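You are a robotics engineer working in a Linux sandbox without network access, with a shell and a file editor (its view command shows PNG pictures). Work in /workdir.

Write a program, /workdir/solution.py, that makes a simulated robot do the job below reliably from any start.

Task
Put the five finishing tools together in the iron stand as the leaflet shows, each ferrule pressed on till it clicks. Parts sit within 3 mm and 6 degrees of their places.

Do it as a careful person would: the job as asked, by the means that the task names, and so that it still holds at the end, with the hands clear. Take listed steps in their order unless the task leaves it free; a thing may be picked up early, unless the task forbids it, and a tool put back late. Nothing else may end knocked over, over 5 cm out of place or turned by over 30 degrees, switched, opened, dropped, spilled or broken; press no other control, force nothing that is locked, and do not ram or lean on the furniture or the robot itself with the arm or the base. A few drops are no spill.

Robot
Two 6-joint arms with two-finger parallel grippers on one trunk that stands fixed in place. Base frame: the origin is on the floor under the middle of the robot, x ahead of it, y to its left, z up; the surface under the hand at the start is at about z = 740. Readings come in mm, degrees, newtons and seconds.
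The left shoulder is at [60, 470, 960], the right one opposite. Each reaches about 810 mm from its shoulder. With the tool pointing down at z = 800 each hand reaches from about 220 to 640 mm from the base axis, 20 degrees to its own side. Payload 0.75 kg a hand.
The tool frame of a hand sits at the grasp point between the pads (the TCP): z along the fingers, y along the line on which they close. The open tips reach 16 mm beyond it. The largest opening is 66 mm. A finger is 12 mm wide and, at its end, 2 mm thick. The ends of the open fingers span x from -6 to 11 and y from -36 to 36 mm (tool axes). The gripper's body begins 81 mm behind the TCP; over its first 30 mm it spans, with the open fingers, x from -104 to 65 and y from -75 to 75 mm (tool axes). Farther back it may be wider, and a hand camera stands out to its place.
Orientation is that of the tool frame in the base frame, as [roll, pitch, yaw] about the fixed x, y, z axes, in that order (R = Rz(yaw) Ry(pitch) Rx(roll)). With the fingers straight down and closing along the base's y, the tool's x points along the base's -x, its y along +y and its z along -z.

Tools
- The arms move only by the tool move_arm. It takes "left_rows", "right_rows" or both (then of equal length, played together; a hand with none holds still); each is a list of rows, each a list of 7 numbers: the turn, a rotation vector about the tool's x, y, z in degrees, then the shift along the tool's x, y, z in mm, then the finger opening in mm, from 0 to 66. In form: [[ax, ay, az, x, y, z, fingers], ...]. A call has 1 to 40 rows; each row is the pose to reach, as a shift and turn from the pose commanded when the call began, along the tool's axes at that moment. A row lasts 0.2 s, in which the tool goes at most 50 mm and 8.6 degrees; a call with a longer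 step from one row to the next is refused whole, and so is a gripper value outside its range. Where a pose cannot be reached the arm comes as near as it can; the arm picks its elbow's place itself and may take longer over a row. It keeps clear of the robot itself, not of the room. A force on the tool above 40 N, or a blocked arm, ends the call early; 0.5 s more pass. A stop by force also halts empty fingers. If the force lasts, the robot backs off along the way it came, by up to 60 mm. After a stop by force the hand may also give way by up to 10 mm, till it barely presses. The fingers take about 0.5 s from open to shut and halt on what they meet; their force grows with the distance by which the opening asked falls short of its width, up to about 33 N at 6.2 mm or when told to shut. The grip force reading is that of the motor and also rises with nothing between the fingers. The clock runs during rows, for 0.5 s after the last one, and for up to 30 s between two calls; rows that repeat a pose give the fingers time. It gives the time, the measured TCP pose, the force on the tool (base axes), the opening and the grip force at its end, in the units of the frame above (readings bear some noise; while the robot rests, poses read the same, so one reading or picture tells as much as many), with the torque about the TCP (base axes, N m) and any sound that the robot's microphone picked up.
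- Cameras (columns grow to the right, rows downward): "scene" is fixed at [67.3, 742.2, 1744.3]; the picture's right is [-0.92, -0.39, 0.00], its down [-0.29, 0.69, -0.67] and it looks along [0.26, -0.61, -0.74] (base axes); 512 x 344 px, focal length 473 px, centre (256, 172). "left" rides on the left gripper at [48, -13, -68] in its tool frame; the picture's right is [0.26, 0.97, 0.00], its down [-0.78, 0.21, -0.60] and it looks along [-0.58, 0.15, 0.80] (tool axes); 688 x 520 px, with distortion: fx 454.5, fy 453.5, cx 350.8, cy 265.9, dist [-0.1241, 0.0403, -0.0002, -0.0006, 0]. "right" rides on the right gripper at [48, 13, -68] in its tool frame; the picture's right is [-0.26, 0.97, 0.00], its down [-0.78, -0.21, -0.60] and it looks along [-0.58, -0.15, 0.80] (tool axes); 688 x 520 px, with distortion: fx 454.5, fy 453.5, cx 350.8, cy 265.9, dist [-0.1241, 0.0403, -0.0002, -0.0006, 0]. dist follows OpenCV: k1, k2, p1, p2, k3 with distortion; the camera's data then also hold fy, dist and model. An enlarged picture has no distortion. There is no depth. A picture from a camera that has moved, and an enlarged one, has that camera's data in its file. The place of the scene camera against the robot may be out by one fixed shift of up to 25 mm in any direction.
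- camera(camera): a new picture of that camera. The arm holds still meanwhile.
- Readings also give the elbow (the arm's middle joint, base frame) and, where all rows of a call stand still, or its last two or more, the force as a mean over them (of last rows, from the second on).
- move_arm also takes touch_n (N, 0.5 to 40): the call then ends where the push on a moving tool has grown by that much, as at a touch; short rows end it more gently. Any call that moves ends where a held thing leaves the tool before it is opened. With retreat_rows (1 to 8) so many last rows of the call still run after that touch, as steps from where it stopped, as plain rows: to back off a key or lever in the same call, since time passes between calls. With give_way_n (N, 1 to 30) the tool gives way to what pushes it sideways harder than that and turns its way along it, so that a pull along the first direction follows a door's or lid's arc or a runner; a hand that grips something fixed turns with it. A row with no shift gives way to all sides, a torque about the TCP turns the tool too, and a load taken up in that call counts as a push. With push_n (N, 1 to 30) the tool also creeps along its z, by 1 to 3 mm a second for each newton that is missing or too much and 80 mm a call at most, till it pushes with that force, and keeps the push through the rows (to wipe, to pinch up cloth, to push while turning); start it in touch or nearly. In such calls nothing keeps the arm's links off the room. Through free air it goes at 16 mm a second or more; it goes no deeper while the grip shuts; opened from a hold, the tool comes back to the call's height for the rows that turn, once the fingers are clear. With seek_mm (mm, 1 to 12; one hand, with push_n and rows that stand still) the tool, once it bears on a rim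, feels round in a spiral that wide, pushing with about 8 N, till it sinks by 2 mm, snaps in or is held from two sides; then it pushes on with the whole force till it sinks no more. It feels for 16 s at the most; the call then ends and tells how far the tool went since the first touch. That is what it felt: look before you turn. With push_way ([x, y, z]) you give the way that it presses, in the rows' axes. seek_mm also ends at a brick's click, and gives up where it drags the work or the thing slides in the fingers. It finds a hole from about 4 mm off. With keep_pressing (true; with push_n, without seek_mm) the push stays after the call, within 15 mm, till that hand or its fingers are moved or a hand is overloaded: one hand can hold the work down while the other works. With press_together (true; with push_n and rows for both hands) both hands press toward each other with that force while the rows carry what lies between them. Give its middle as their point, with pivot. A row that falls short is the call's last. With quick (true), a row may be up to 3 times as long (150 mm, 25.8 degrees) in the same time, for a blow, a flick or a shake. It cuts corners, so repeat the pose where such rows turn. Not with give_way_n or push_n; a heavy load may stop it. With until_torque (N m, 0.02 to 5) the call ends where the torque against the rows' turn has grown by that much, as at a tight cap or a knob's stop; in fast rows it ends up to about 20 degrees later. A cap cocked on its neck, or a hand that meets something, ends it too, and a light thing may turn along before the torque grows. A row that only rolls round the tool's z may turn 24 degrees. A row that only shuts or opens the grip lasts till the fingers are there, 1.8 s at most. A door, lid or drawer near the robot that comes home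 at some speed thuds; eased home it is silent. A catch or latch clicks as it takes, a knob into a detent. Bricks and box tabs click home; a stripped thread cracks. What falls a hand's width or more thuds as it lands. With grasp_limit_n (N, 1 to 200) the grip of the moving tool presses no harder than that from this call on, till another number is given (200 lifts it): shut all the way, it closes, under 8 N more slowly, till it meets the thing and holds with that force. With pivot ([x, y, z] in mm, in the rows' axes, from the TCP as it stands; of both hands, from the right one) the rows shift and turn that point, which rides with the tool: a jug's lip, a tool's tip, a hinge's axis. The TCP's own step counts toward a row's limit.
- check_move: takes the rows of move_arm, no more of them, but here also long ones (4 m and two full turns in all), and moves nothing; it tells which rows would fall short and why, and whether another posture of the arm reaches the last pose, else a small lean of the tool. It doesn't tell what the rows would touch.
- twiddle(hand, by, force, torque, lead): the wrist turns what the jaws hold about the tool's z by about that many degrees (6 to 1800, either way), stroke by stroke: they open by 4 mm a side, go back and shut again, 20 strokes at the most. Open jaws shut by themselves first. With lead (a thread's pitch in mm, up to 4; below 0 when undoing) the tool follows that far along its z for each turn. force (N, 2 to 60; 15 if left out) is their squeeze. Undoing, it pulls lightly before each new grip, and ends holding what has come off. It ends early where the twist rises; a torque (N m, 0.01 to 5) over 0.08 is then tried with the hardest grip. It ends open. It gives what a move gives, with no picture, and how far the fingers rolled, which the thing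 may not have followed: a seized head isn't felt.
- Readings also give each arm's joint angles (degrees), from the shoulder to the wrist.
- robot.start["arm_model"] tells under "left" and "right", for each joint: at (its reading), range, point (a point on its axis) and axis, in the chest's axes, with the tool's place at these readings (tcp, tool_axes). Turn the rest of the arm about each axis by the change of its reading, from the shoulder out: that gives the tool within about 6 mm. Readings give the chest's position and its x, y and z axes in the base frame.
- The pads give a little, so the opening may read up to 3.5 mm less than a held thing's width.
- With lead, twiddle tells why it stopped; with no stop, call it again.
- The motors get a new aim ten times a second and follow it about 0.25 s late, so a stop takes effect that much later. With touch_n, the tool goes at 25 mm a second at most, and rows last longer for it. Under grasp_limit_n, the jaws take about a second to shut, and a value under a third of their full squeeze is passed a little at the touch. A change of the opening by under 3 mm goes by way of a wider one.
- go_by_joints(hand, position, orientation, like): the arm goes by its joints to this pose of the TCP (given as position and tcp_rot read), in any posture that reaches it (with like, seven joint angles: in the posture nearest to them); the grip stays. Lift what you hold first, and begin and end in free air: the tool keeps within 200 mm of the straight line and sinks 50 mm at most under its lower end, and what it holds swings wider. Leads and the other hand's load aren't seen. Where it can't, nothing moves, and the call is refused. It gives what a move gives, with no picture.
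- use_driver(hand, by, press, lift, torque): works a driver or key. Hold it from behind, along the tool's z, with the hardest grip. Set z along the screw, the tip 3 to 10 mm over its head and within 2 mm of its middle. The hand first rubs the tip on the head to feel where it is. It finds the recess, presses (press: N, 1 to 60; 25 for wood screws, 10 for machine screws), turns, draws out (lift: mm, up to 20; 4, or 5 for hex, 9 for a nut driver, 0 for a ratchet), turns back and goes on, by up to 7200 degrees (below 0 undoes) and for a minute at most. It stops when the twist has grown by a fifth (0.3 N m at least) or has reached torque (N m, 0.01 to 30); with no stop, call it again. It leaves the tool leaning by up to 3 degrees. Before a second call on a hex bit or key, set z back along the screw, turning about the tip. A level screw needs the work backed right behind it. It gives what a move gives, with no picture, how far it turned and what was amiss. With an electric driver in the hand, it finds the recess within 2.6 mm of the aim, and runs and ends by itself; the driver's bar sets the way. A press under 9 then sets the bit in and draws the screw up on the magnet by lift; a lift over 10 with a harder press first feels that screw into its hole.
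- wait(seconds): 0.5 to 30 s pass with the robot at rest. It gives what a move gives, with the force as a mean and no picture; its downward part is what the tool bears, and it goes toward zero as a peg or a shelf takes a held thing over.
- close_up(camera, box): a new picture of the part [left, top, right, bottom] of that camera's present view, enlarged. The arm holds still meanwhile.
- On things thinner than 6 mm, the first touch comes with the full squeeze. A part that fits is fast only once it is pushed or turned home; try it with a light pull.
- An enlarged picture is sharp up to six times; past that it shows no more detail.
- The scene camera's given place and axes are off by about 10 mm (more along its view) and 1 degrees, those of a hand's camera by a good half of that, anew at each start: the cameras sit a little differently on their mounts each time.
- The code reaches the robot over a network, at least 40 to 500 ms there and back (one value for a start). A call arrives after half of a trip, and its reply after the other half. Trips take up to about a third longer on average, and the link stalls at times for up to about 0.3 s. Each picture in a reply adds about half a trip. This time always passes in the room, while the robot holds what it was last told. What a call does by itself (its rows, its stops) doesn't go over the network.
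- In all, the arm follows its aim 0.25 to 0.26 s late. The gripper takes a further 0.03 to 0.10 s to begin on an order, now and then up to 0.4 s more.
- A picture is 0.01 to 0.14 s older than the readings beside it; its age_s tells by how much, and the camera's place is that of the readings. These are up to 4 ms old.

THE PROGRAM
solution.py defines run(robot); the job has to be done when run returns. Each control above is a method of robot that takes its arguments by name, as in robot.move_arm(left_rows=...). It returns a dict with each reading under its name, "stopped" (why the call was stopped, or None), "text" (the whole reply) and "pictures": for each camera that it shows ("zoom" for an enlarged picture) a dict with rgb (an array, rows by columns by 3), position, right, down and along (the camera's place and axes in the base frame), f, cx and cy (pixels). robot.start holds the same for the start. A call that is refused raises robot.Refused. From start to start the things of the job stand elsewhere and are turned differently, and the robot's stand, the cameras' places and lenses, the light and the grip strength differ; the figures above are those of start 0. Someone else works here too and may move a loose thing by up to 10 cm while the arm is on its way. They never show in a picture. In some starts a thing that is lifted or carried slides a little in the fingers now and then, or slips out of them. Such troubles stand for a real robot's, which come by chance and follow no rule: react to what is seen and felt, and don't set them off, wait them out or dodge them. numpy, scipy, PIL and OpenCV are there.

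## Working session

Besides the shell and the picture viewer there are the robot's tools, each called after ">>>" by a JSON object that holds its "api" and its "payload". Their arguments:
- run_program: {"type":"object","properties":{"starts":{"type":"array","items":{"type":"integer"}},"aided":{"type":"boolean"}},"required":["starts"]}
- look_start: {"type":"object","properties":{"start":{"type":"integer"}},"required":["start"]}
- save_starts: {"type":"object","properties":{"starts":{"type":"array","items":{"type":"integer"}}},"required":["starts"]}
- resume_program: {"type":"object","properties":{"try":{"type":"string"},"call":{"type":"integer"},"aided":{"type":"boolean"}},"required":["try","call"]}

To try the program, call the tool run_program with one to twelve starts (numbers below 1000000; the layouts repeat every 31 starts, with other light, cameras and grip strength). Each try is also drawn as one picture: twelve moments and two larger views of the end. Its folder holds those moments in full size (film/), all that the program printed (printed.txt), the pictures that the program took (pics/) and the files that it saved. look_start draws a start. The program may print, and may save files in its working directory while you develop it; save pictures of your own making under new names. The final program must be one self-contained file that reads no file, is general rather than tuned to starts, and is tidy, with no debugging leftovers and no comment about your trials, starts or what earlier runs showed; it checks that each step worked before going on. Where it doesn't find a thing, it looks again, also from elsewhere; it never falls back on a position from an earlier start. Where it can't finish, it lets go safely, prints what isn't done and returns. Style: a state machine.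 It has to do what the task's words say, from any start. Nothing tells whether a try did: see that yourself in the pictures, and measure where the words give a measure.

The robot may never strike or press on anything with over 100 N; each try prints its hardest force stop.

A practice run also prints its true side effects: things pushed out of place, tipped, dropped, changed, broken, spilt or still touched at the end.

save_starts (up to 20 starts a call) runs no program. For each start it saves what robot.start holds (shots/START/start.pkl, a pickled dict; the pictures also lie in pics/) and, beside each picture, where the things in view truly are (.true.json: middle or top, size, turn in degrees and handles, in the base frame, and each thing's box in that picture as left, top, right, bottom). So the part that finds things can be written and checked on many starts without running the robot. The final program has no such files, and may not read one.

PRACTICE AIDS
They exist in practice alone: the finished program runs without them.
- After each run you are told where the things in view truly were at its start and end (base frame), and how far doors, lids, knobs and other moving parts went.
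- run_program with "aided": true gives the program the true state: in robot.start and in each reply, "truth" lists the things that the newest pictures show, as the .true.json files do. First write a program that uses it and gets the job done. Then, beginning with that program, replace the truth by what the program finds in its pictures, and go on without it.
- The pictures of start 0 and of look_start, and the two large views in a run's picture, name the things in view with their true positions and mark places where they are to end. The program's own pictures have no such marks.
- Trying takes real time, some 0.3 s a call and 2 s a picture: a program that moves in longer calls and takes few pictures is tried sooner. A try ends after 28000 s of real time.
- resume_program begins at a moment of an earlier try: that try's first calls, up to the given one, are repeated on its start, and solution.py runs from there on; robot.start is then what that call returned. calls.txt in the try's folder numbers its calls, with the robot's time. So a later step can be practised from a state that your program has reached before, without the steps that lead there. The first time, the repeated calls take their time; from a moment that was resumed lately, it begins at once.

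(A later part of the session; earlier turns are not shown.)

```bash
cd /workdir && grep -n "cros" tmp/mock7/log.txt | grep -v " pic" | cut -c1-170; awk '/^\[813 /{p=1} p' tmp/mock7/log.txt | cut -c1-200 | head -50; cat src/i_plan.py
```

```text
8:[4 t4 c2]   new cross [346.4 -59.1 748.3] tilt 77
11:[5 t5 c3]   ident cross [353.7 -56.5 748.5] 1 | 4.5 4.6 3.8 5.6 3.7
39:[29 t29 c11]   ident cross [353.0 -55.6 748.3] 2 | 7.6 7.8 5.9 11.6 6.0
54:[42 t42 c16]   ident cross [352.8 -56.0 748.3] 3 | 10.0 10.2 7.4 17.5 7.5
692:[981 t981 c226] PICK cross[352.9 -56.0 748.3] right cost 2.6 w13 lean 65f cant 0 slot
695:[984 t984 c227]   ident cross [352.9 -56.0 748.2] 4 | 11.5 12.1 7.5 23.6 8.4
701:[997 t997 c228]   ident cross [352.0 -57.1 781.1] 5 | 11.9 12.8 7.4 29.1 8.8
703:[997 t997 c228] FIT the blue tool's cross
718:[1017 t1017 c230]   fault the blue tool's cross turned [ 0.0  0.0 -0.2] tilt 0.1 yaw 3.1
719:[1017 t1017 c230] MEND the blue tool's cross
733:[1042 t1042 c233]   fault the blue tool's cross turned [-0.0 -0.0 -0.3] tilt 0.0 yaw 5.5
734:[1042 t1042 c233] MEND the blue tool's cross
748:[1066 t1066 c236]   fault the blue tool's cross None [ 0.0  0.0 -0.3] tilt 0.0 yaw 1.4
815:[1150 t1150 c249]   fault the blue tool's cross None [-0.0  0.0 -0.2] tilt 0.1 yaw 1.3
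[813 t813 c202]   width 22.0
[813 t813 c202]   forget ferrule [509.9  29.9 833.2]
[818 t818 c202] MISHAP steer the hand is held up
[818 t818 c202] RECOVER 
[820 t820 c202] WEIGH_UP 
[821 t821 c203]  pic204 wide r yell^:0.84/0.0 blue^:0.75/0.0 gree*:0.64/0.7 bar:0.94/0.1 ferr^:0.84/0.0 ferr^:0.94/0.0 ferr^:0.95/0.0
[821 t821 c203]   turn cost inf lean 47f cant 0 pinch at [-0.7 -0.0 56.2]
[821 t821 c203] RELAY 
[821 t821 c203]   turn cost inf lean 47f cant 0 pinch at [-0.7 -0.0 56.2]
[821 t821 c203]   set down [260.0 -75.0 740.0]
[824 t824 c204]  pic205 wide r gree*:0.64/0.1
[828 t828 c204]   press 5.1 went 2.7 [ 0.6  0.3 -0.9 -0.0 -0.3  0.3] F [0.0 0.0 0.0]
[829 t829 c204]   press 2.4 went -0.0 [ 2.5  0.7 -0.9  0.3  0.1 -0.4] F [0.0 0.0 0.0]
[835 t835 c204]  pic206 wide r gree:0.72/0.9
[835 t835 c204] CHOOSE 
[835 t835 c208]   work free ring [518.2  50.7 781.8] pick_up
[835 t835 c208] PICK ring[518.2  50.7 781.8] right cost 15.8 w13 lean 125f cant 4 FETCH
[838 t838 c209]  pic207 wide r stan:0.87/0.0 red^:0.96/0.0 yell^:0.88/0.0 blue^:0.95/0.0 bar:0.90/0.1 ring:0.86/0.0 ferr^:0.91/0.0 ferr^:0.88/0.0 ferr^:0.94/0.0
[839 t839 c209]  pic208 zoom r stan:0.95/0.0 yell^:0.96/0.0 ring:0.83/0.0
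[839 t839 c209]   ident ring [518.2  50.7 781.7] 2 | 5.8 9.6 2.1 6.0 3.6
[843 t843 c210]  pic209 wide r stan:0.92/0.0 red^:0.95/0.0 yell^:0.88/0.0 blue^:0.96/0.0 bar:0.90/0.1 ring:0.86/0.0 ferr^:0.93/0.0
[848 t848 c210]   steer 0.9 2 [ 0.7 -0.6 -0.6 -1.5 -1.2 -2.4]
[850 t850 c210]   width 11.5
[852 t852 c210] WEIGH_UP 
[853 t853 c210]  pic210 zoom r ring*:0.78/0.3 ferr^:0.95/0.0
[853 t853 c210]   ident ring [517.7  49.4 813.6] 3 | 7.9 14.3 2.8 8.6 5.6
[853 t853 c210]   turn cost inf lean 124f cant 0 pinch at [-0.5 -0.2 28.5]
[853 t853 c210] RELAY 
[853 t853 c211]   turn cost inf lean 124f cant 0 pinch at [-0.5 -0.2 28.5]
[853 t853 c211]   set down [295.2 -14.7 742.2]
[856 t856 c211]  pic211 wide r ring*:0.81/0.2
[860 t860 c211]   press 6.1 went 4.9 [ 0.8  0.4  0.6 -0.4 -0.4  0.7] F [0.0 0.0 0.0]
[861 t861 c211]   press 1.2 went -0.0 [ 0.2  0.1  0.6 -0.4 -0.2  0.8] F [0.0 0.0 0.0]
[867 t867 c212]  pic212 wide r gree:0.99/0.4 cros:0.88/0.0 ring:0.86/0.8
[867 t867 c212] CHOOSE 
[867 t867 c213] PICK green handle[256.5 -76.1 785.0] left cost 0.2 w24 lean 15 cant 0 slot
[870 t870 c213]  pic213 wide l stan:1.00/0.0 gree:0.71/0.3 cros:0.81/0.0
[873 t873 c214]  pic214 wide l gree:0.70/0.1 cros:0.83/0.0
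[877 t877 c214]   steer 0.4 2 [-0.3  0.5 -0.7  0.5  0.3 -0.1]
[879 t879 c214]   width 22.0
[881 t881 c214] WEIGH_UP 
[882 t882 c214]  pic215 wide l gree*:0.50/2.9 cros:0.83/0.0
[882 t882 c214]   turn cost 0.2 lean 15 cant -0 pinch at [-0.8  0.5 59.6]
[882 t882 c214] FIT the green tool's handle
[884 t884 c215]  pic216 wide l stan:0.96/0.0 yell^:0.70/3.7 gree*:0.59/3.1 ferr^:0.96/0.0
[887 t887 c215]  pic217 wide l stan:0.96/0.0 yell^:0.82/2.9 gree*:0.57/0.3 ferr^:0.97/0.0
[889 t889 c215]   steer 0.7 2 [ 0.8 -0.7  0.5 -0.3  0.1 -0.2]
[890 t890 c215]   dip [-0.7  0.6 -3.8]
[890 t890 c215] SEAT depth 3.8
[891 t891 c215]   press 5.0 went 7.2 [  0.8  -0.7 -13.0  -0.9  -0.6  -0.5] F [0.0 0.0 0.0]
# ---------------------------------------------------------------------------------------------------------------------
# Planning: free room, postures, grasps and paths
# ---------------------------------------------------------------------------------------------------------------------

PARKED = np.array([0, -15, 105, 0, 90, 0]) * DEG
WITHDRAWN = {side: np.r_[waist * DEG, PARKED[1:]] for side, waist in (("left", -55), ("right", 55))}
BACK_OFF = 55.0
RELAY_COST, HOPELESS = 8.0, 85.0
NO_FIT = np.full((2, 12, 2, len(HEADINGS)), np.inf)


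def cell_of(spots):
    cells = np.clip((spots - MAP_CORNER + 0.5).astype(int), 0, np.array(MAP_SIZE) - 1)
    return cells[..., 0] * MAP_SIZE[1] + cells[..., 1]


class Obstacles:
    """The table, the leaning leaflets behind it and everything on it, as upright prisms."""

    def __init__(self, things, chart):
        self.wall = chart.wall
        heights = np.zeros(MAP_SIZE, np.uint8)
        pieces = [apply(thing.pose, piece) for thing in things for piece in thing.kind.shape.pieces]
        for piece in sorted(pieces, key=lambda piece: piece[:, 2].max()):
            outline = cv2.convexHull(np.round((piece[:, :2] - MAP_CORNER)[:, ::-1] * 8).astype(np.int32))
            top = LEVELS[np.searchsorted(LEVELS[:-1], piece[:, 2].max() - TABLE - 0.7)]
            cv2.fillConvexPoly(heights, outline, int(top), cv2.LINE_8, 3)
        heights = np.maximum(heights, chart.clutter)
        self.levels = np.intersect1d(LEVELS, np.flatnonzero(np.bincount(heights.ravel()))).astype(np.float32)
        self.gaps = np.zeros((heights.size, len(self.levels)), np.float16)
        for k, top in enumerate(self.levels):
            self.gaps[:, k] = signed_distance(heights >= top).ravel()

    def distance(self, points):
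        height = points[..., 2] - TABLE
        result = 0.97 * self.wall.ravel()[cell_of(points[..., :2] - height[..., None] * [0.24, 0])].astype(float)
        low = height < self.levels.max(initial=-100) + 80
        if low.any():
            aside = self.gaps[cell_of(points[low][:, :2])].astype(np.float32)
            above = height[low][:, None].astype(np.float32) - self.levels
            outside = np.sqrt((np.maximum(aside, 0) ** 2 + np.maximum(above, 0) ** 2).min(1))
            result[low] = np.minimum(result[low], outside + np.maximum(aside, above).min(1, initial=0))
        return result

    def room(self, tools, balls):
        """How much room is left round balls (x, y, z, radius) that ride with the tool, at each tool pose."""
        return (self.distance(apply(tools, balls[:, :3])) - balls[:, 3]).min(-1)


def headroom(tools, balls):
    """The same for the table."""
    return (tools[..., 2, :3] @ balls[:, :3].T + tools[..., 2, 3:] - balls[:, 3]).min(-1) - TABLE


def load_balls(kind, local):
    """Balls that enclose a part held at a pose in the tool's frame."""
    corners = np.concatenate([step for piece in kind.shape.pieces
                              for step in np.linspace(piece, np.roll(piece, 1, 0), 7)])
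    points = corners[np.unique(np.round(corners / 4), axis=0, return_index=True)[1]]
    middle = np.linspace(corners[:, 2].min(), corners[:, 2].max(), 9)[1:-1]
    radius = kind.width / 2
    return np.r_[np.c_[apply(local, points), np.zeros(len(points))],
                 np.c_[apply(local, middle[:, None] * UP), np.full(len(middle), radius)]]


def strain(q):
    """The cost of postures near a joint's limit, near full stretch or near a straight wrist."""
    inside = np.minimum(q - LOWEST, HIGHEST - q) / DEG
    cost = (np.maximum(0, 1 - inside / [15, 7, 30, 25, 25, 15]) ** 2).sum(-1) * 3 + 0.15 * abs(q[..., 3])
    cost += 0.6 * np.maximum(0, 10 - inside[..., 2])        # an elbow that is all but straight follows its aim badly
    return np.where((inside > 2).all(-1), cost, np.inf)


def backed(tools, distance):
    return tools @ pose(None, (0, 0, -distance))


def reach_cost(hand, obstacles, tools, opening, least):
    """The cost of bringing the fingers to each tool pose: posture and room, there and on the way in."""
    low = headroom(tools, gripper_balls(max(opening - 7, 0)))
    cost = np.where(low > -1.3, strain(hand.joints(tools)) + 2 * np.exp(-np.maximum(low, -2) / 1.2), np.inf)
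    able = np.isfinite(cost)
    others = [strain(hand.joints(T)) for T in (backed(tools[able], BACK_OFF), shifted(tools[able], 35 * UP))]
    cost[able] += 0.2 * sum(others)
    room = np.full(cost.shape, np.inf)
    balls = gripper_balls(opening)
    for distance in (0, 10, 22, 37, BACK_OFF):
        able = np.isfinite(cost) & (room > least)
        room[able] = np.minimum(room[able], obstacles.room(backed(tools[able], distance), balls) + 0.01 * distance)
    tightness = 6 * np.exp(-np.maximum(room, 0.5) / 1.5) + 12 * np.maximum(0.5 - room, 0)
    return np.where(room > least, cost + tightness, np.inf)


def gripping_cost(hand, obstacles, tools, width, least):
    """The same for gripping, with fingers that do not point upward; closing out of level costs extra."""
    able = (tools[..., 2, 2] < 0.15) & (abs(tools[..., 2, 1]) < 0.72)
    cost = np.full(able.shape, np.inf)
    cost[able] = reach_cost(hand, obstacles, tools[able], width + 6, least) + 10 * tools[able][:, 2, 1] ** 2
    return cost


def blindness(hand, kind, grasps):
    """The cost of a poor view of a held part's lower end. That of a handle is hidden when seen along its axis;
    the other parts need a finer aim, which suffers when it is seen across the axis."""
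    cameras = grasps @ hand.mount
    across = 1 - unit(apply(grasps, PINCH) - cameras[..., :3, 3])[..., 2] ** 2
    pixels = hand.lens.project(inv(cameras)[..., :3, 3])
    unseen = np.clip(1 - np.minimum(pixels, hand.lens.size - pixels).min(-1) / 55, 0, 1)
    return 12 * unseen + (1.5 * np.exp(-across / 0.03) if kind is HANDLE else 2.5 * across)


def fitting_costs(hand, obstacles, kind, goal):
    """The cost of fitting a part with each of its listed grasps, at the best of the turns that look alike."""
    cost = gripping_cost(hand, obstacles, goal @ kind.grasps, kind.width, 0.5) + blindness(hand, kind, kind.grasps)
    step = len(HEADINGS) // kind.fold if kind.fold else 1
    return np.min([np.roll(cost, k, -1) for k in range(0, len(HEADINGS), step)], axis=0) + kind.fouling


def aversion(part, tools):
    """The cost of tool poses that are turned much like those at which a part could not be taken."""
    return sum(4 * np.exp(6 * (np.trace(inv(failed) @ tools, axis1=1, axis2=2) - 4)) for failed in part.failed_grips)


def restable(kind, grasps):
    """Whether a part that is held so can be set down without the gripper meeting the table."""
    rests = np.concatenate([alike(kind, rest)[::1 if kind.fold else 4] for rest in kind.rests[:-1]])
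    return headroom(rests[:, None] @ grasps, gripper_balls(kind.width - 1)).max(0) > -1.3


class Pick:
    """The best grasp of a part, counting what it then costs to fit it or to set it down again.
    It is sought at random, and in a tight place ever more closely round the best finds."""

    def __init__(self, hands, obstacles, part, fits=NO_FIT, count=3000):
        self.cost, self.hand, self.obstacles, self.part = np.inf, None, obstacles, part
        relay_cost = RELAY_COST + 4 * part.relays
        for hand, fit in zip(hands, fits):
            self.search(hand, part.kind, fit, relay_cost, count)
        for hand, fit in zip(hands, NO_FIT):
            if part.kind.name in HEADS and self.cost > relay_cost + 6:
                self.search(hand, TANGS[part.kind.name], fit, relay_cost + 5, count)

    def search(self, hand, kind, fit, relay_cost, count):
        T, chance = self.part.pose, np.random.default_rng(count)
        tilt, side = chance.uniform(0, 1.25, count), chance.normal(heading(T[:3, 3] - hand.base[:3, 3]), 0.8, count)
        way = (spin(2, side) @ spin(1, np.pi - tilt))[:, :3, 2] @ T[:3, :3]
        cant = chance.choice([0, 0, 0.3, 0.7], count) * chance.uniform(-1, 1, count)
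        roll = chance.integers(0, 2, count) * np.pi + cant
        angles = np.c_[np.arccos(-way[:, 2]), roll, np.arctan2(way[:, 1], way[:, 0])]
        for blur in np.array([12, 8, 5, 3, 1]) * DEG:
            best = self.best_of(angles, 2 * blur, hand, kind, fit, relay_cost)
            if self.cost < relay_cost + 2 or not len(best):
                break
            angles = chance.normal(best.repeat(60, 0), blur)

    def best_of(self, angles, apart, hand, kind, fit, relay_cost):
        """Keeps the best of some grasps, each given by its lean, roll and heading. Tells good ones that lie apart."""
        lean, roll, around = angles.T
        flip, cant = (np.cos(roll) < 0).astype(int), wrap(roll, np.pi)
        grasps = kind.grasp(lean, roll, around)
        tools, askew = self.part.pose @ grasps, abs(grasps[:, 2, 1])
        row = abs(lean[:, None] - kind.leans).argmin(1)
        onward = fit[row, flip, np.round(around / HEADINGS[1]).astype(int) % len(HEADINGS)] + 25 * abs(cant)
        relay = relay_cost + 3 * abs(lean - kind.natural_lean)
        direct = (abs(lean - kind.leans[row]) < 4 * DEG) & (onward < relay)
        onward = np.where(direct, onward, relay) + 10 * askew + aversion(self.part, tools)
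        able = (lean > kind.lean_range[0]) & (lean < kind.lean_range[1]) & (askew < kind.most_askew)
        spans, costs = kind.width + 3.5 * np.digitize(askew, [0.08, 0.3]), np.full(len(angles), np.inf)
        for span in np.unique(spans):
            some = np.flatnonzero(able & (spans == span) & (onward < min(self.cost, costs.min() + 3)))
            least = max(-10, 0.5 - self.cost / 12)
            costs[some] = gripping_cost(hand, self.obstacles, tools[some], span, least) + onward[some]
            some = some[costs[some].argsort()]
            some, costs[some[150:]] = some[:150], np.inf
            square = kind.grasp(lean[some], flip[some] * np.pi, around[some])
            costs[some[kind.fouls(square, kind.width + 0.8) | kind.fouls(grasps[some], span + 4)]] = np.inf
            costs[some] += 25 * ~(direct[some] | restable(kind, square))
        order = costs.argsort()
        k = order[0]
        if costs[k] < self.cost:
            self.cost, self.hand, self.grasp, self.width, self.span = costs[k], hand, grasps[k], kind.width, spans[k]
        best = order[np.sort(np.unique(np.round(angles[order] / apart), axis=0, return_index=True)[1])[:16]]
        return angles[best[np.isfinite(costs[best])]]


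class Shove:
    """The best of many random strokes of the shut fingers over the table that push a part to where it can be taken."""

    STEP, LONGEST, LIFT = 2.0, 80, 2.5

    def __init__(self, hands, obstacles, part, count=30000):
        self.cost, self.obstacles, self.part = np.inf, obstacles, part
        self.body = load_balls(part.kind, np.eye(4))
        outcomes = {}
        for hand in hands:
            for cost, tool, stroke, T in self.strokes(hand, count):
                key = (*np.round(apply(T, 30 * UP)[:2] / 8), round(heading((T @ inv(part.pose))[:2, 0]) / 0.25))
                cost -= 0.15 * min(obstacles.distance(apply(T, part.kind.grip * UP)[None])[0] - 45, 0)
                outcomes[key] = min(outcomes.get(key, (np.inf,)), (cost, hand, tool, stroke, T), key=lambda way: way[0])
        for cost, hand, tool, stroke, T in sorted(outcomes.values(), key=lambda way: way[0])[:150]:
            cost += 0.4 * self.scatter(tool, stroke) if cost + RELAY_COST < self.cost else np.inf
            if cost + RELAY_COST < self.cost:
                cost += min(Pick(hands, obstacles, Thing(part.kind, T), count=1500).cost, 30 - 0.1 * norm(stroke))
                if cost < self.cost:
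                    self.cost, self.hand, self.stroke, self.result = cost, hand, stroke, T
                    self.grasp = inv(part.pose) @ tool

    def starts(self, hand, count):
        """Tool poses just over the table beside the part, with their costs."""
        part, chance = self.part, np.random.default_rng(count)
        side = chance.normal(heading(part.middle - hand.base[:3, 3]), 0.7, count)
        tools = spin(2, side) @ spin(1, np.pi - chance.uniform(0, 1.1, count)) @ spin(2, chance.uniform(-3, 3, count))
        aside = chance.uniform(-1, 1, (count, 3)) * (part.kind.shape.radius + 15)
        tools[:, :3, 3] = part.middle + aside - tools[:, :3, :3] @ PINCH
        tools[:, 2, 3] += self.LIFT - headroom(tools, gripper_balls(0))
        depths = np.concatenate([self.contact(some, part.pose)[0] for some in np.array_split(tools, 30)])
        tools = tools[abs(depths + 7) < 4.5]
        for distance in (8, 18):
            tools = tools[self.contact(backed(tools, distance), part.pose)[0] < -2.5]
        costs = reach_cost(hand, self.obstacles, tools, 0, 1.0)
        chosen = np.flatnonzero(np.isfinite(costs))[:500]
        return tools[chosen], costs[chosen]

    def strokes(self, hand, count):
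        """Feasible strokes: the cost of each, the tool's pose at its start, its shift, and the part's pose after it."""
        part, body, obstacles = self.part, self.body, self.obstacles
        tools, costs = (np.repeat(each, 20, 0) for each in self.starts(hand, count))
        ways = np.tile(level(circle(1, 20), 0), (len(tools) // 20, 1))
        poses = np.tile(part.pose, (len(tools), 1, 1))
        able = np.flatnonzero((self.contact(tools, poses)[1] * ways).sum(1) > 0)
        tight = min(obstacles.room(part.pose, body), 0) - 3
        for length in np.arange(1, self.LONGEST / self.STEP + 1) * self.STEP:
            now = spin(2, np.zeros(len(able)), ways[able] * length) @ tools[able]
            depth, normal, point = self.contact(now, poses[able])
            poses[able] = self.pushed(poses[able], depth, normal, point, ways[able])
            fine = np.where(depth > 0, abs(normal[:, 2]) < 0.75, (depth > -1) | (length < 18))
            fine &= (obstacles.room(now, gripper_balls(0)) > 1) & (obstacles.room(poses[able], body) > tight)
            fine &= np.isfinite(strain(hand.joints(now)))
            for k in able[fine & (depth > 0)] if length % 6 == 0 else ():
                yield 0.2 * costs[k] + 0.02 * length, tools[k], ways[k] * length, poses[k].copy()
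            able = able[fine]

    def scatter(self, tool, stroke):
        """By how many mm the outcomes of a stroke differ if the part lies a little to one side or the other."""
        way, corners = unit(stroke), self.part.kind.shape.corners
        poses = np.array([shifted(self.part.pose, aside * np.cross(UP, way)) for aside in (-2.5, 2.5)])
        for length in np.arange(0, norm(stroke), self.STEP) + self.STEP:
            poses = self.pushed(poses, *self.contact(np.array([shifted(tool, way * length)] * 2), poses), way)
        return max(norm(apply(poses[0], corners) - apply(poses[1], corners)).max() - 8, 0)

    def contact(self, tools, poses):
        """How deep the shut fingers reach into the part's balls, and the normal and the place of that touch."""
        body = self.body
        centres = apply(inv(tools) @ poses, body[:, :3])
        beyond = centres @ SHUT_FINGERS[:, :3].T + SHUT_FINGERS[:, 3]
        depths = body[:, 3] - np.where(beyond.max(-1) > 0, norm(np.maximum(beyond, 0)), beyond.max(-1))
        rows, deepest = np.arange(len(tools)), depths.argmax(1)
        normals = unit(np.exp(np.minimum(beyond[rows, deepest], 20) / 1.5) @ SHUT_FINGERS[:, :3])
        points = centres[rows, deepest] - normals * body[deepest, 3:]
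        turned = lambda vectors: np.einsum("nij,nj->ni", tools[:, :3, :3], vectors)
        return depths[rows, deepest], turned(normals), turned(points) + tools[:, :3, 3]

    def pushed(self, poses, depths, normals, points, ways):
        """How the part slides and turns on the table as fingers that hardly slip push it out of their way."""
        kind = self.part.kind
        pivots = apply(poses, kind.shape.middle * (1.4 if kind.name in HEADS else 1))
        along = unit(unit(normals * [1, 1, 0]) + ways)
        moves = along * (np.maximum(depths, 0) / np.maximum((along * normals).sum(1), 0.5))[:, None]
        levers = np.cross(UP, points - pivots) / (0.7 * kind.shape.radius)
        turns = (levers * moves).sum(1) / (1 + norm(levers) ** 2)
        shifts = moves - levers * turns[:, None]
        return spin(2, turns / (0.7 * kind.shape.radius), pivots + shifts) @ spin(2, 0 * turns, -pivots) @ poses


def cheapest(cost, count):
    """A mask of the few lowest finite costs."""
    return np.isfinite(cost) & (cost <= np.partition(cost.ravel(), count - 1)[count - 1])


def free_spots(obstacles, count):
    """Places on the table, within reach of the hands, with room round them."""
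    spots = np.array([(x, y) for x in range(260, 500, 15) for y in range(-240, 300, 15)], float)
    room = obstacles.gaps[cell_of(spots), 0].astype(float)
    score = np.minimum(room, 60) - 0.03 * abs(spots[:, 1]) - 0.02 * abs(spots[:, 0] - 350)
    for k in range(count):
        spot = spots[score.argmax()]
        if k == 0 or score.max() > 20:
            yield spot
        score[norm(spots - spot) < 70] = 0


def resting_costs(hand, obstacles, kind, rests, grasps):
    """The cost of each grasp at each pose on the table, for each of the turns that look alike."""
    turns = alike(kind, np.eye(4))
    tools = rests[:, None, None] @ turns[:, None] @ grasps
    skew = abs(tools[..., 2, 1]) + (tools[..., 2, 2] > -0.2)
    able = skew < skew.min(1, keepdims=True) + 0.1
    able[:, np.arange(len(turns)) % 3 > 0] &= len(turns) < len(HEADINGS) or kind.name in HEADS
    cost = np.full(able.shape, np.inf)
    cost[able] = gripping_cost(hand, obstacles, tools[able], kind.width, 1.0)
    return cost


def lowest_pose(hand, obstacles, part):
    """The lowest pose over a free spot that a held part can be brought to, however it hangs in the fingers."""
    tools = np.array([spin(2, heading(spot - hand.base[:2, 3]) + side, (*spot, 0)) @ spin(1, tilt) @ spin(2, roll)
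                      for spot in free_spots(obstacles, 8) for side in (-0.6, 0, 0.6)
                      for tilt in np.arange(108, 205, 4) * DEG for roll in (0, np.pi)])
    tools[:, 2, 3] -= headroom(tools, np.r_[gripper_balls(hand.width), load_balls(part.kind, part.local)])
    poses = tools @ part.local
    heights = apply(poses, part.kind.shape.middle)[:, 2]
    return poses[(gripping_cost(hand, obstacles, tools, hand.width, 1.0) + 2 * heights).argmin()]


def plan_relay(hands, hand, now, later, kind, grasp, fits):
    """Where to set a held part down, so that a hand can fit it later: the cost, and the part's pose."""
    head = kind.name in HEADS
    rests = np.array([spin(2, turn, (*spot, 0)) @ rest for spot in free_spots(now, 8)
                      for rest in kind.rests[:-1] for turn in (HEADINGS[::3] if head else [0])])
    down = resting_costs(hand, now, kind, rests, grasp[None])[..., 0]
    able = np.isfinite(down.min(1))
    if not able.any():
        return np.inf, None
    rests, down = rests[able], down[able]
    tools = kind.rests[0] @ alike(kind, np.eye(4))[:, None, None, None] @ kind.grasps
    skew = (abs(tools[..., 2, 1]) + (tools[..., 2, 2] > -0.2)).min(0)
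    distinct = np.arange(len(HEADINGS)) < len(HEADINGS) // (kind.fold or len(HEADINGS))
    onward = np.full(len(rests), 20.0)
    for other, fit in zip(hands, fits):
        chosen = cheapest(np.where(distinct, fit + 10 * skew ** 2, np.inf), 6)
        cost = resting_costs(other, later, kind, rests, kind.grasps[chosen]).min(1) + fit[chosen]
        onward = np.minimum(onward, cost.min(1, initial=np.inf))
    best = (down.min(1) + onward).argmin()
    return down[best].min() + onward[best], alike(kind, rests[best])[down[best].argmin()]


def plan_view(hand, obstacles, point, distance, toward):
    """A posture from which the camera sees a point between the fingers, about along a direction; and its cost."""
    tilt, side, roll = np.meshgrid(np.arange(-32, 81, 8) * DEG, np.arange(-75, 76, 25) * DEG, np.arange(-2, 3) * 0.7)
    radial = heading(point - hand.base[:3, 3])
    tools = (spin(2, radial + side, point) @ spin(1, np.pi - tilt) @ spin(2, roll)).reshape(-1, 4, 4)
    eye = hand.mount[:3, 3]
    sight = unit(np.array([6, 0, 28]) - eye)
    tools = tools @ pose(None, -eye - distance * sight)
    q = hand.joints(tools)
    cost = 0.2 * strain(q) + 8 * (1 - tools[:, :3, :3] @ sight @ toward) + 0.1 * norm(q - hand.q)
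    able = np.isfinite(cost)
    balls = gripper_balls(OPEN)
    room = np.minimum(obstacles.room(tools[able], balls), headroom(tools[able], balls))
    cost[able] += np.where(room > 15, 0, np.inf)
    best = np.where(np.isfinite(cost), cost, np.inf).argmin()
    return q[best], cost[best] if np.isfinite(cost[best]) else np.inf


def plan_path(hand, obstacles, goal, balls):
    """Joint waypoints to a posture, as low as leaves room; near its ends the path may be as tight as they are."""
    def room(q):
        tools = hand.frames(q)[-1]
        return np.minimum(obstacles.room(tools, balls), headroom(tools, balls)), tools[..., :3, 3]

    ends = np.array([hand.q, goal])
    end_room, end_points = room(ends)

    def shortfall(a, b):
        left, points = room(np.linspace(a, b, int(abs(b - a) @ [55, 55, 40, 20, 20, 10]) + 3))
        wanted = (end_room - 2 + 0.12 * norm(points[:, None] - end_points)).min(1, initial=14)
        return max((wanted - left).max(), 0)

    def raised(q):
        T = hand.tool(q)
        inward = unit((hand.base - T)[:3, 3] * [1, 1, 0])
        steps = [(30, 0), (60, 0), (95, 0), (95, 50), (135, 0), (135, 60), (190, 60), (190, 140)]
        vias = [(up + back / 2, hand.joints(shifted(T, up * UP + back * inward))) for up, back in steps]
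        return [(0, q, 0)] + [(cost, via, shortfall(q, via)) for cost, via in vias if within_limits(via)]

    pairs = sorted(itertools.product(raised(hand.q), raised(goal)), key=lambda pair: pair[0][0] + pair[1][0])
    best = (np.inf, None)
    for detour in (0, 0.3, 0.6, 1):
        for (_, a, short_a), (_, b, short_b) in pairs[::-4 if detour else 1]:
            if max(short_a, short_b) < best[0]:
                middle = (a + b) / 2
                middle[1:5] += detour * (PARKED - middle)[1:5]
                path = [a, middle, b] if detour else [a, b]
                short = max(short_a, short_b, *map(shortfall, path, path[1:]))
                best = min(best, (short, [*path, goal]), key=lambda option: option[0])
                if short == 0:
                    return best[1]
    return best[1] if best[0] < 10 else None
```

```bash
cd /workdir && cat src/d_arm.py; awk '$1>=808 && $1<=822' tmp/mock7/nudges.txt; cat src/g_fit.py
```

```text
# ---------------------------------------------------------------------------------------------------------------------
# The arms: waist, shoulder, elbow, forearm roll, wrist and tool roll
# ---------------------------------------------------------------------------------------------------------------------

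SHOULDERS = {"left": (60, 470, 960), "right": (60, -470, 960)}
UPPER_ARM, FOREARM, HAND = (59.55, 0, 300), 300.0, 199.73
JOINTS = [(2, (0, 0, 0)), (1, (0, 0, 0)), (1, UPPER_ARM), (2, (0, 0, FOREARM)), (1, (0, 0, 0)), (2, (0, 0, HAND))]
LOWEST = np.array([-130, -70, 20, -173, 6, -173]) * DEG
HIGHEST = np.array([130, 71, 160, 173, 123, 173]) * DEG
PLAY = np.array([0.3, 0.75, 0.42, 0.15, 0.17, 0.25]) * DEG          # how far friction lets each joint trail its aim
SCATTER = np.array([0.08, 0.12, 0.25, 0.08, 0.05, 0.1]) * DEG       # how much more a joint misses when it is driven
SAG = np.array([[0, 0, 0], [1.0, 0.5, 0.2], [0, 0.7, 0.15], [0, 0, 2.3], [0, 0, 0.7], [0, 0, 0]]) * DEG
OPEN = 66.0


def links(base, q):
    frames = [base]
    for k, (axis, origin) in enumerate(JOINTS):
        frames.append(frames[-1] @ spin(axis, q[..., k], origin))
    return frames[1:]


def joints_for(base, T):
    """The joint angles that put the tool at one pose or at each of many; NaN where that is too far."""
    T = inv(base) @ T
    wrist = T[..., :3, 3] - HAND * T[..., :3, 2]
    upper, crank = norm(UPPER_ARM), np.arctan2(UPPER_ARM[0], UPPER_ARM[2])
    cosine = (norm(wrist) ** 2 - upper ** 2 - FOREARM ** 2) / (2 * upper * FOREARM)
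    bend = np.arccos(np.where(abs(cosine) <= 1, cosine, np.nan))
    waist = np.arctan2(wrist[..., 1], wrist[..., 0])
    lean = np.arctan2(norm(wrist[..., :2]), wrist[..., 2])
    lean = lean - np.arctan2(FOREARM * np.sin(bend), upper + FOREARM * cosine)
    M = spin(1, -lean - bend) @ spin(2, -waist) @ T
    return np.stack([waist, lean - crank, bend + crank, np.arctan2(M[..., 1, 2], M[..., 0, 2]),
                     np.arccos(np.clip(M[..., 2, 2], -1, 1)), np.arctan2(M[..., 2, 1], -M[..., 2, 0])], -1)


def within_limits(q, margin=0.0):
    return ((q > LOWEST + margin) & (q < HIGHEST - margin)).all(-1)


def jacobian(frames):
    """How each joint nudges the tool."""
    axes = np.array([frame[:3, axis] for frame, (axis, _) in zip(frames, JOINTS)])
    levers = np.array([frames[-1][:3, 3] - frame[:3, 3] for frame in frames])
    return np.c_[np.cross(axes, levers), axes].T


def sag(q):
    """How far gravity pulls each joint off its aim."""
    frames = links(np.eye(4), q)
    spans = np.diff([frames[k][..., :3, 3] for k in (1, 2, 3, 5)], axis=0) / FOREARM
    axes = np.stack([frame[..., :3, axis] for frame, (axis, _) in zip(frames, JOINTS)])
    return np.einsum("js,j...x,s...x->...j", SAG, axes, np.cross(UP, spans))


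class Arm:
    """Drives one arm to joint readings. A joint trails its aim by its sag, by its play and by a rest that is learnt."""

    def __init__(self, robot, side):
        self.robot, self.side = robot, side
        self.base = pose(None, SHOULDERS[side])
        self.signs = np.array([-1, 1, 1, -1, 1, -1] if side == "left" else [1] * 6)
        self.aim = None                     # the commanded tool pose
        self.way = np.zeros(6)              # which way each joint was last driven
        self.trim = np.zeros(6)
        self.opening = OPEN
        self.clicks = 0
        self.read(robot.start)

    def read(self, reply):
        value = lambda name: np.array(reply[f"{self.side}_{name}"], float)
        coarse = np.delete(value("joint angles"), 2) * self.signs * DEG
        frames = links(self.base, coarse)
        tool = pose(Rotation.from_euler("xyz", value("tcp_rot") * DEG).as_matrix(), value("position"))
        weights = np.repeat([1 / 0.06, 1 / (0.06 * DEG)], 3)
        A = np.r_[jacobian(frames) * weights[:, None], np.eye(6) / (0.03 * DEG)]
        self.q = coarse + np.linalg.lstsq(A, np.r_[gap(frames[-1], tool) * weights, np.zeros(6)], rcond=None)[0]
        self.width = float(value("grip_width"))
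        self.clicks += any(sound in reply["text"] for sound in ("snap", "click"))

    def aim_for(self, q, way):
        return links(self.base, q - sag(q) - self.trim + PLAY * way)[-1]

    def jump(self, q):
        """Goes by the robot's own joint move, after which the commanded pose is known."""
        aim = self.aim_for(q, 0)
        like = np.insert(q * self.signs / DEG, 2, 0)
        angles = Rotation.from_matrix(aim[:3, :3]).as_euler("xyz", degrees=True)
        self.read(self.robot.go_by_joints(hand=self.side, position=aim[:3, 3].tolist(), orientation=angles.tolist(),
                                          like=like.tolist()))
        self.aim = aim

    def send(self, aims, opening=None):
        """Commands tool poses, one a row. Tells whether all of them ran."""
        self.opening = self.opening if opening is None else float(opening)
        rows = [[*(rotvec(T[:3, :3]) / DEG), *T[:3, 3], self.opening] for T in inv(self.aim) @ np.array(aims)]
        reply = self.robot.move_arm(**{f"{self.side}_rows": np.round(rows, 4).tolist()})
        self.aim = aims[-1]
        self.read(reply)
        return not reply["stopped"]

    def follow(self, legs, pace=32.0):
        """Runs along legs, each a list of joint waypoints, at most so many mm a row and slower at each leg's ends."""
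        aims, before = [], self.q
        for leg in legs:
            path = np.r_[[before], leg]
            fine = np.concatenate([np.linspace(a, b, 8, endpoint=False) for a, b in zip(path, path[1:])] + [path[-1:]])
            tools = links(self.base, fine)[-1]
            strides = [max(norm(s[:3]), 260 * norm(s[3:]), 1e-6) for s in map(gap, tools, tools[1:])]
            marks = np.r_[0, np.cumsum(strides)]
            count = int(marks[-1] / pace) + 1
            speeds = np.ones(1) if marks[-1] < pace / 3 else np.r_[0.3, 0.7, np.ones(count - 1), 0.6, 0.2]
            for q in np.array([np.interp(np.cumsum(speeds) / speeds.sum() * marks[-1], marks, c) for c in fine.T]).T:
                self.way = np.where(abs(q - before) > 0.02 * DEG, np.sign(q - before), self.way)
                aims.append(self.aim_for(q, self.way))
                before = q
        aims = spaced(self.aim, aims) + aims[-1:]
        done = all(self.send(aims[k:k + 40]) for k in range(0, len(aims), 40)) and abs(self.q - before).max() < 6 * DEG
        self.learn(before, 0.5 * done)
        return done

    def nudge(self, change, free=True):
        """Turns some joints a little; the others are aimed at the middle of their play, where they stay put."""
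        goal = self.q + change
        self.way = np.sign(change)
        done = self.send(spaced(self.aim, [self.aim_for(goal, self.way)]))
        self.learn(goal, 0.25 * (done and free))
        return done

    def learn(self, goal, share):
        self.trim = np.clip(self.trim + share * (self.q - goal), -1.0 * DEG, 1.0 * DEG)

    def set_fingers(self, opening):
        """Moves the fingers while the arm rests in the middle of its play."""
        return self.nudge(np.zeros(6), False) and self.send([self.aim] * 2, opening)

    def regain(self, shift):
        """After a stop the commanded pose is not known: gets clear by a shift (tool axes) and commands it anew."""
        self.read(self.robot.move_arm(**{f"{self.side}_rows": [[0, 0, 0, *map(float, shift), self.opening]] * 2}))
        self.jump(self.q)


def cheapest_change(J, error):
    """The joint change that best removes a weighted error, counting the scatter of each joint that is driven."""
    options = []
    for chosen in itertools.product((0, 1), repeat=6):
        A = J * chosen
        change = np.linalg.solve(A.T @ A + np.eye(6) / (3 * DEG) ** 2, A.T @ error) * chosen
        options.append((norm(error - A @ change) ** 2 + ((A * SCATTER) ** 2).sum(), change))
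    return min(options[1:], key=lambda option: option[0])[1]


def spaced(start, aims):
    """The aims, with more between them where a row would be too long."""
    result = []
    for a, b in zip([start, *aims], aims):
        step = gap(a, b)
        count = int(max(norm(step[:3]) / 48, norm(step[3:]) / (8.3 * DEG))) + 1
        result += [nudged(a, step * k / count) for k in range(1, count + 1)]
    return result
809 r 1 60.243 56.37 57.69 -54.175 48.868 -94.678 0.0 -0.252 0.0 -0.293 -0.373 0.393 0.0 -0.286 0.0 -0.31 -0.176 0.536 -0.033 -0.07 0.028 -0.003 0.008 -0.13
811 r 1 59.36 58.632 54.425 -53.559 48.332 -95.163 -0.602 0.0 0.0 1.046 -1.27 -0.735 -0.496 0.0 0.0 0.994 -1.189 -0.577 -0.023 -0.017 0.007 -0.039 -0.028 0.056
812 r 0 58.864 58.632 54.425 -52.565 47.143 -95.741 0.0 0.0 0.0 0.0 0.0 0.0 0.0 0.0 0.0 0.0 0.0 0.0 -0.023 -0.017 0.007 -0.039 -0.028 0.056
814 r 1 58.864 58.632 54.425 -52.565 47.143 -95.741 0.0 -0.494 0.0 0.328 0.35 -0.242 -0.106 -0.635 0.444 0.346 0.051 -0.082 -0.05 -0.052 0.118 -0.035 -0.102 0.096
816 r 1 58.859 56.339 55.58 -52.453 47.453 -96.394 0.0 0.689 0.0 -0.14 -0.483 0.191 -0.013 0.863 -0.217 -0.145 -0.132 0.206 -0.056 -0.58 0.609 -0.373 -0.193 0.355
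817 r 1 58.846 57.202 55.363 -52.598 47.322 -96.188 0.0 -0.666 0.0 0.53 0.193 -0.275 -0.053 0.34 -0.749 1.027 0.662 -0.79 -0.069 -0.329 0.421 -0.249 -0.076 0.226
818 r 1 58.792 57.541 54.614 -51.571 47.984 -96.978 0.0 -0.734 0.0 0.304 0.0 -0.389 -0.137 -0.324 -0.045 0.735 -0.085 -0.381 -0.104 -0.226 0.41 -0.141 -0.097 0.228
# ---------------------------------------------------------------------------------------------------------------------
# Laying shapes onto pictures
# ---------------------------------------------------------------------------------------------------------------------

class Shot:
    """A picture from a hand's camera, with the things that may show in it and the blocks that may hide them."""

    def __init__(self, hand, data, things, blocks):
        self.hand, self.q, self.things, self.blocks = hand, hand.q, things, blocks
        self.picture = Picture(data)
        self.fingers = Thing(Kind("fingers", finger_shape(round(hand.width, 1))), np.eye(4))
        self.fingers.holder = hand
        self.fields, self.fits = {}, {}
        tint = tints(self.picture.rgb)
        first = hand.table_tint is None
        hand.table_tint = table_tint(tint, TABLE_TINT if first else hand.table_tint, 0.1 if first else 0.035)
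        tint -= hand.table_tint.astype(np.float32)
        self.paints = paints(tint)
        self.brass = self.painted("yellow") & brassy(tint)

    def settle(self):
        """Takes the camera and the things from the belief as it now is."""
        self.camera = self.hand.camera()
        self.eye, self.to_camera = self.camera[:3, 3], inv(self.camera)
        self.poses = {thing: thing.pose for thing in [self.fingers, *self.things, *self.blocks]}

    def shed(self):
        """Frees the memory that only fitting needs."""
        self.picture, self.fields = Picture(self.picture.data), {}
        return self

    def pixels(self, points):
        return self.picture.project(apply(self.to_camera, points))

    def in_view(self, points):
        local = apply(self.to_camera, points)
        return (local[..., 2] > 0.6 * norm(local)) & self.picture.inside(self.picture.project(local))

    def may_show(self, thing):
        middle, radius = apply(self.to_camera @ self.poses[thing], thing.kind.shape.middle), thing.kind.shape.radius
        border = -(radius + 15) * self.picture.focal[0] / max(middle[2] - radius, 1)
        return middle[2] + radius > 0.6 * norm(middle) and self.picture.inside(self.picture.project(middle), border)

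    def plainly_shows(self, thing):
        corners = apply(thing.pose, thing.kind.shape.corners)
        return self.in_view(corners).all() and self.hidden(corners, self.screens(thing, thing.pose)).mean() < 0.25

    def painted(self, *names):
        return np.isin(self.paints, [PAINTS.index(name) for name in names])

    def shares(self, pixels):
        """How much of each paint there is at some pixels."""
        counts = np.bincount(sample(self.paints, pixels, cv2.INTER_NEAREST), minlength=len(PAINTS))
        return dict(zip(PAINTS, counts / max(len(pixels), 1)))

    def on_level(self, pixels, height):
        """Where the rays through pixels meet a level at a height over the table."""
        rays = self.picture.rays(pixels) @ self.camera[:3, :3].T
        return self.eye + rays * (TABLE + height - self.eye[2]) / np.minimum(rays[..., 2:], -0.05)

    def scale(self, point):
        """Pixels to the mm."""
        return self.picture.focal[0] / max(apply(self.to_camera, point)[2], 40)

    def screens(self, thing, T):
        """The others that may hide some of a thing at a pose."""
        def cone(shape, place):
            sight = apply(place, shape.middle) - self.eye
            return unit(sight), np.arcsin(min((shape.radius + 4) / norm(sight), 1)) * 1.1

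        axis, angle = cone(thing.kind.shape, T)
        cones = {other: cone(other.kind.shape, place) for other, place in self.poses.items() if other is not thing}
        return [other for other, (way, width) in cones.items() if way @ axis > np.cos(min(angle + width, np.pi))]

    def hidden(self, points, screens):
        hidden = np.zeros(len(points), bool)
        for other in screens:
            into = inv(self.poses[other])
            grow = 0.7 if other is self.fingers else 0.3
            hidden |= other.kind.shape.hides(apply(into, self.eye), apply(into, points), grow)
        return hidden

    def outline(self, shape, T, screens, level=0):
        """The edge points of a shape that show: in the base frame, in the picture, and their normals there."""
        points, pixels, normals = self.picture.halved(level).outline(shape, self.to_camera @ T, 3)
        points = apply(T, points)
        shown = ~self.hidden(points, screens)
        return points[shown], pixels[shown], normals[shown]

    def silhouette(self, thing, grow=0):
        """A mask of the picture where a thing is."""
        mask = np.zeros(self.picture.rgb.shape[:2], np.uint8)
        for piece in [thing.kind.shape.corners] if thing.kind is FERRULE else thing.kind.shape.pieces:
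            corners = apply(self.to_camera @ thing.pose, piece)
            if len(corners) == 8:
                corners = np.concatenate([np.linspace(corners, other, 7) for other in corners]).reshape(-1, 3)
            corners = corners[corners[:, 2] > 0.55 * norm(corners)]
            if len(corners) > 2:
                hull = cv2.convexHull(np.round(self.picture.project(corners)).astype(np.int32))
                cv2.fillConvexPoly(mask, hull, 1)
                cv2.polylines(mask, [hull], True, 1, 2 * grow + 1)
        return mask.view(bool)

    def field(self, level):
        if level not in self.fields:
            self.fields[level] = cv2.GaussianBlur(edge_field(self.picture.halved(level).tone), (0, 0), 0.9)
        return self.fields[level]

    def motion(self, T, points, normals, level=0):
        """How far nudges of a thing at T move its points along directions in the picture."""
        local = apply(self.to_camera, points)
        picture = self.picture.halved(level)
        gradient = np.c_[normals, -(normals * local[:, :2]).sum(1) / local[:, 2]] * picture.focal[0] / local[:, 2:]
        gradient *= 1 + 2 * picture.dist[0] * (local[:, :2] ** 2).sum(1, keepdims=True) / local[:, 2:] ** 2 * 0.7
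        gradient = gradient @ self.camera[:3, :3].T
        return np.c_[gradient, np.cross(points - T[:3, 3], gradient)]

    def roughly(self, shape, T):
        """How well a shape lies on the picture's edges, at the best of some shifts by a few mm."""
        level = int(np.clip(np.log2(self.scale(T[:3, 3]) / 0.65), 0, 3))
        _, pixels, normals = self.picture.halved(level).outline(shape, self.to_camera @ T, 2.5, exact=False)
        shifts = np.array(list(itertools.product(range(-4, 5), repeat=2)))
        field = sample(self.field(level), pixels + shifts[:, None])
        return (field * doubled(normals)).sum((1, 2)).max() / (len(pixels) + 8)

    def misfit(self, shape, T, instead=None):
        """The share of a shape's area in which the picture shows brass beyond it or no brass in it."""
        thing = Thing(Kind("trial", shape), T)
        own = self.silhouette(thing)
        near = cv2.dilate(own.view(np.uint8), np.ones((int(7 * self.scale(T[:3, 3])),) * 2)).view(bool)
        for other in set(self.screens(thing, T)) - {instead}:
            near &= ~self.silhouette(other, 1)
        wrong = np.where(own, self.painted("table"), self.painted("yellow")) & near
        return cv2.erode(wrong.view(np.uint8), np.ones((2, 2))).sum() / max((own & near).sum(), 1)

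    def search(self, kind, T, doubt, screens, count):
        """The few likeliest poses near T, by trying all shifts of a few bent outlines; and the picture level used."""
        shape = kind.shape
        points, pixels, normals = self.outline(shape, T, screens)
        if len(points) < 10:
            return [], 0
        moves = np.stack([self.motion(T, points, normals * 0 + way) for way in np.eye(2)], 1)
        shift = moves.mean(0)
        blur = shift @ doubt @ shift.T
        root = np.linalg.cholesky(doubt)
        _, sizes, modes = np.linalg.svd(np.einsum("px,pxn->pn", normals, moves - shift) @ root, full_matrices=False)
        sizes /= np.sqrt(len(points))
        wide = np.sqrt(np.linalg.eigvalsh(blur)[-1])
        coarsest = np.log2(self.scale(points.mean(0)) * min(shape.radius, 22) / 14)
        level = int(np.clip(min(np.log2(max(wide / 4, sizes[0])), coarsest), 0, 3))
        if max(wide, sizes[0]) < 1.2 * 2 ** level:
            return [T], level

        reach = int(min(3 * wide / 2 ** level, 90)) + 2
        field = np.pad(self.field(level), ((reach, reach), (reach, reach), (0, 0)))
        offsets = np.stack(np.meshgrid(*[np.arange(-reach, reach + 1)] * 2), -1) * 2 ** level
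        penalty = 0.008 * (offsets @ np.linalg.inv(blur + np.eye(2)) * offsets).sum(-1)
        some = slice(None, None, len(points) // 90 + 1)
        local, ways = apply(inv(T), points[some]), doubled(normals[some])
        steps = [min(int(size / 2 ** level / 1.1), most) for size, most in zip(sizes, (6, 2, 1))]
        picture, found = self.picture.halved(level), []
        for amounts in itertools.product(*[np.arange(-k, k + 1) * 2.6 / (k + 0.5) for k in steps]):
            if norm(amounts) < 2.7:
                bend = root @ (np.array(amounts) @ modes[:3])
                bent = nudged(T, bend - doubt @ shift.T @ np.linalg.solve(blur, shift @ bend))
                spots = picture.project(apply(self.to_camera @ bent, local))
                score = -penalty - 0.008 * norm(amounts) ** 2
                for (x, y), way in zip(np.clip(np.round(spots), 0, picture.size - 1).astype(int), ways / len(ways)):
                    score += field[y:y + 2 * reach + 1, x:x + 2 * reach + 1] @ way
                offset = offsets.reshape(-1, 2)[score.argmax()]
                sight = spots.mean(0) + [[0, 0], offset / 2 ** level]
                swing = pose(turn_onto(*picture.rays(sight)))
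                found.append((score.max(), self.camera @ swing @ self.to_camera @ bent))
        return [place for _, place in sorted(found, key=lambda option: -option[0])[:count]], level

    def fit(self, thing, doubt, count=1, pinned=False, instead=None):
        """The best fit of a thing within a doubt about its pose, or None where too little of it would show.
        Pinned, its place in the picture is about right even though the camera's is in doubt."""
        kind, T = thing.kind, thing.pose
        screens = lambda place: [other for other in self.screens(thing, place) if other is not instead]
        sight = unit(thing.middle - self.eye)
        across = np.c_[np.linalg.svd(sight[None])[2][1:], np.zeros((2, 3))] @ transport(thing.middle - T[:3, 3])
        if pinned:
            doubt = np.linalg.inv(np.linalg.inv(doubt) + across.T @ across / 3.5 ** 2)
        starts, level = self.search(kind, T, doubt, screens(T), count)
        fits = [Fit(self, kind, T, doubt, start, screens(start), level) for start in starts]
        return max((fit for fit in fits if fit.count), key=lambda fit: fit.agreement, default=None)


class Fit:
    """A shape laid onto a picture's edges: its pose, how well the edges agree with it and what they tell."""

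    def __init__(self, shot, kind, expected, doubt, T, screens, coarse):
        self.kind, self.expected, self.count, self.agreement = kind, expected, 0, 0.0
        scale = shot.scale(apply(T, kind.shape.middle))
        prior = np.linalg.inv(doubt)
        finer = [(level, blur) for level in range(coarse, -1, -1) for blur in (1.3, 0.9)]
        for level, blur in [(coarse, 2.6), (coarse, 1.8), *finer]:
            blur += 0.05 * scale / 2 ** level
            points, pixels, normals = shot.outline(kind.shape, T, screens, level)
            if len(points) < 8:
                return
            offsets, strengths = shot.picture.halved(level).edge_candidates(pixels, normals, int(2.5 * blur) + 2)
            best = (np.log(strengths + 1e-3) - offsets ** 2 / (4 * blur ** 2)).argmax(1)
            rest, strength = offsets[np.arange(len(best)), best], strengths[np.arange(len(best)), best]
            weights = np.clip((strength - 1.3) / 3, 0, 1) / (1 + (rest / blur) ** 2 / 2) ** 2
            J = np.c_[shot.motion(T, points, normals, level), np.ones(len(points))]     # last: all edges seem fatter
            if kind.fold == 0:
                J[:, 3:6] -= np.outer(J[:, 3:6] @ T[:3, 2], T[:3, 2])
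            weighted = J.T * weights * min(1, 60 / len(points)) / (0.5 * blur) ** 2
            H, g = weighted @ J, weighted @ rest
            share = H[:6, 6] / (H[6, 6] + 1 / 0.35 ** 2)
            H, g = H[:6, :6] - np.outer(share, H[6, :6]), g[:6] - share * g[6]
            step = np.linalg.solve(H + prior, g + prior @ gap(T, expected))
            T = nudged(T, step)
        self.pose, self.count, self.agreement = T, len(points), weights.mean()
        self.heights, self.weights = apply(inv(T), points)[:, 2], weights
        self.shown = len(points) / len(shot.outline(kind.shape, T, [])[0].tolist() or [0])
        self.whole = self.shown * shot.in_view(apply(T, kind.shape.corners)).mean()
        self.shares = shot.shares(pixels - normals * max(1.2 * scale, 2))
        self.seen = shot.to_camera @ T
        self.beyond = np.linalg.solve(H + 1e-3 * prior, g - H @ step)       # what the edges alone would add
        floor = spread(0.02 + 3e-4 * norm(T[:3, 3] - shot.eye), 0.05)
        self.information = np.linalg.solve(np.eye(6) + H @ floor, H)

    @property
    def telling(self):
        """Whether enough of the shape would show to judge by."""
        return self.count >= 25 and self.shown >= 0.2

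    @property
    def good(self):
        return self.telling and self.agreement > (0.5 if self.shown > 0.4 else 0.6)

    @property
    def balanced(self):
        """The agreement of a part, with its lower end counting for a good third however little of it shows."""
        low = self.heights < self.kind.grip
        return np.average(self.weights, weights=np.where(low, max(0.7 * (~low).sum() / (low.sum() + 2), 1), 1))

    @property
    def in_place(self):
        """Whether a part's grip has stayed about where it was expected, and its outline is not a finger's."""
        return norm(apply(self.pose - self.expected, self.kind.grip * UP)) < 6 and self.shares["dark"] < 0.6

    def observer(self, hand, thing):
        def observe():
            T = thing.pose
            return gap(T, hand.camera() @ self.seen) + self.beyond, relative_rows(hand, thing)
        return observe

    def surprise(self, hand, thing, slack=0.0):
        """The squared distance of the fit from the belief, in standard deviations."""
        rest, H = self.observer(hand, thing)()
        doubt = H @ hand.belief.P @ H.T + slack
        return rest @ np.linalg.solve(np.eye(6) + self.information @ doubt, self.information @ rest)


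def relative_rows(hand, thing):
    """How the errors nudge a thing as seen from a hand's camera."""
    return thing.rows(hand.belief) - hand.camera_rows(thing.pose[:3, 3])


def relative_doubt(hand, thing):
    H = relative_rows(hand, thing)
    return H @ hand.belief.P @ H.T


def slack_of(thing):
    """A thing's freedom in the base's axes."""
    A = in_axes(thing.holder.tool()[:3, :3]) if thing.holder else np.eye(6)
    return A @ thing.freedom @ A.T
```

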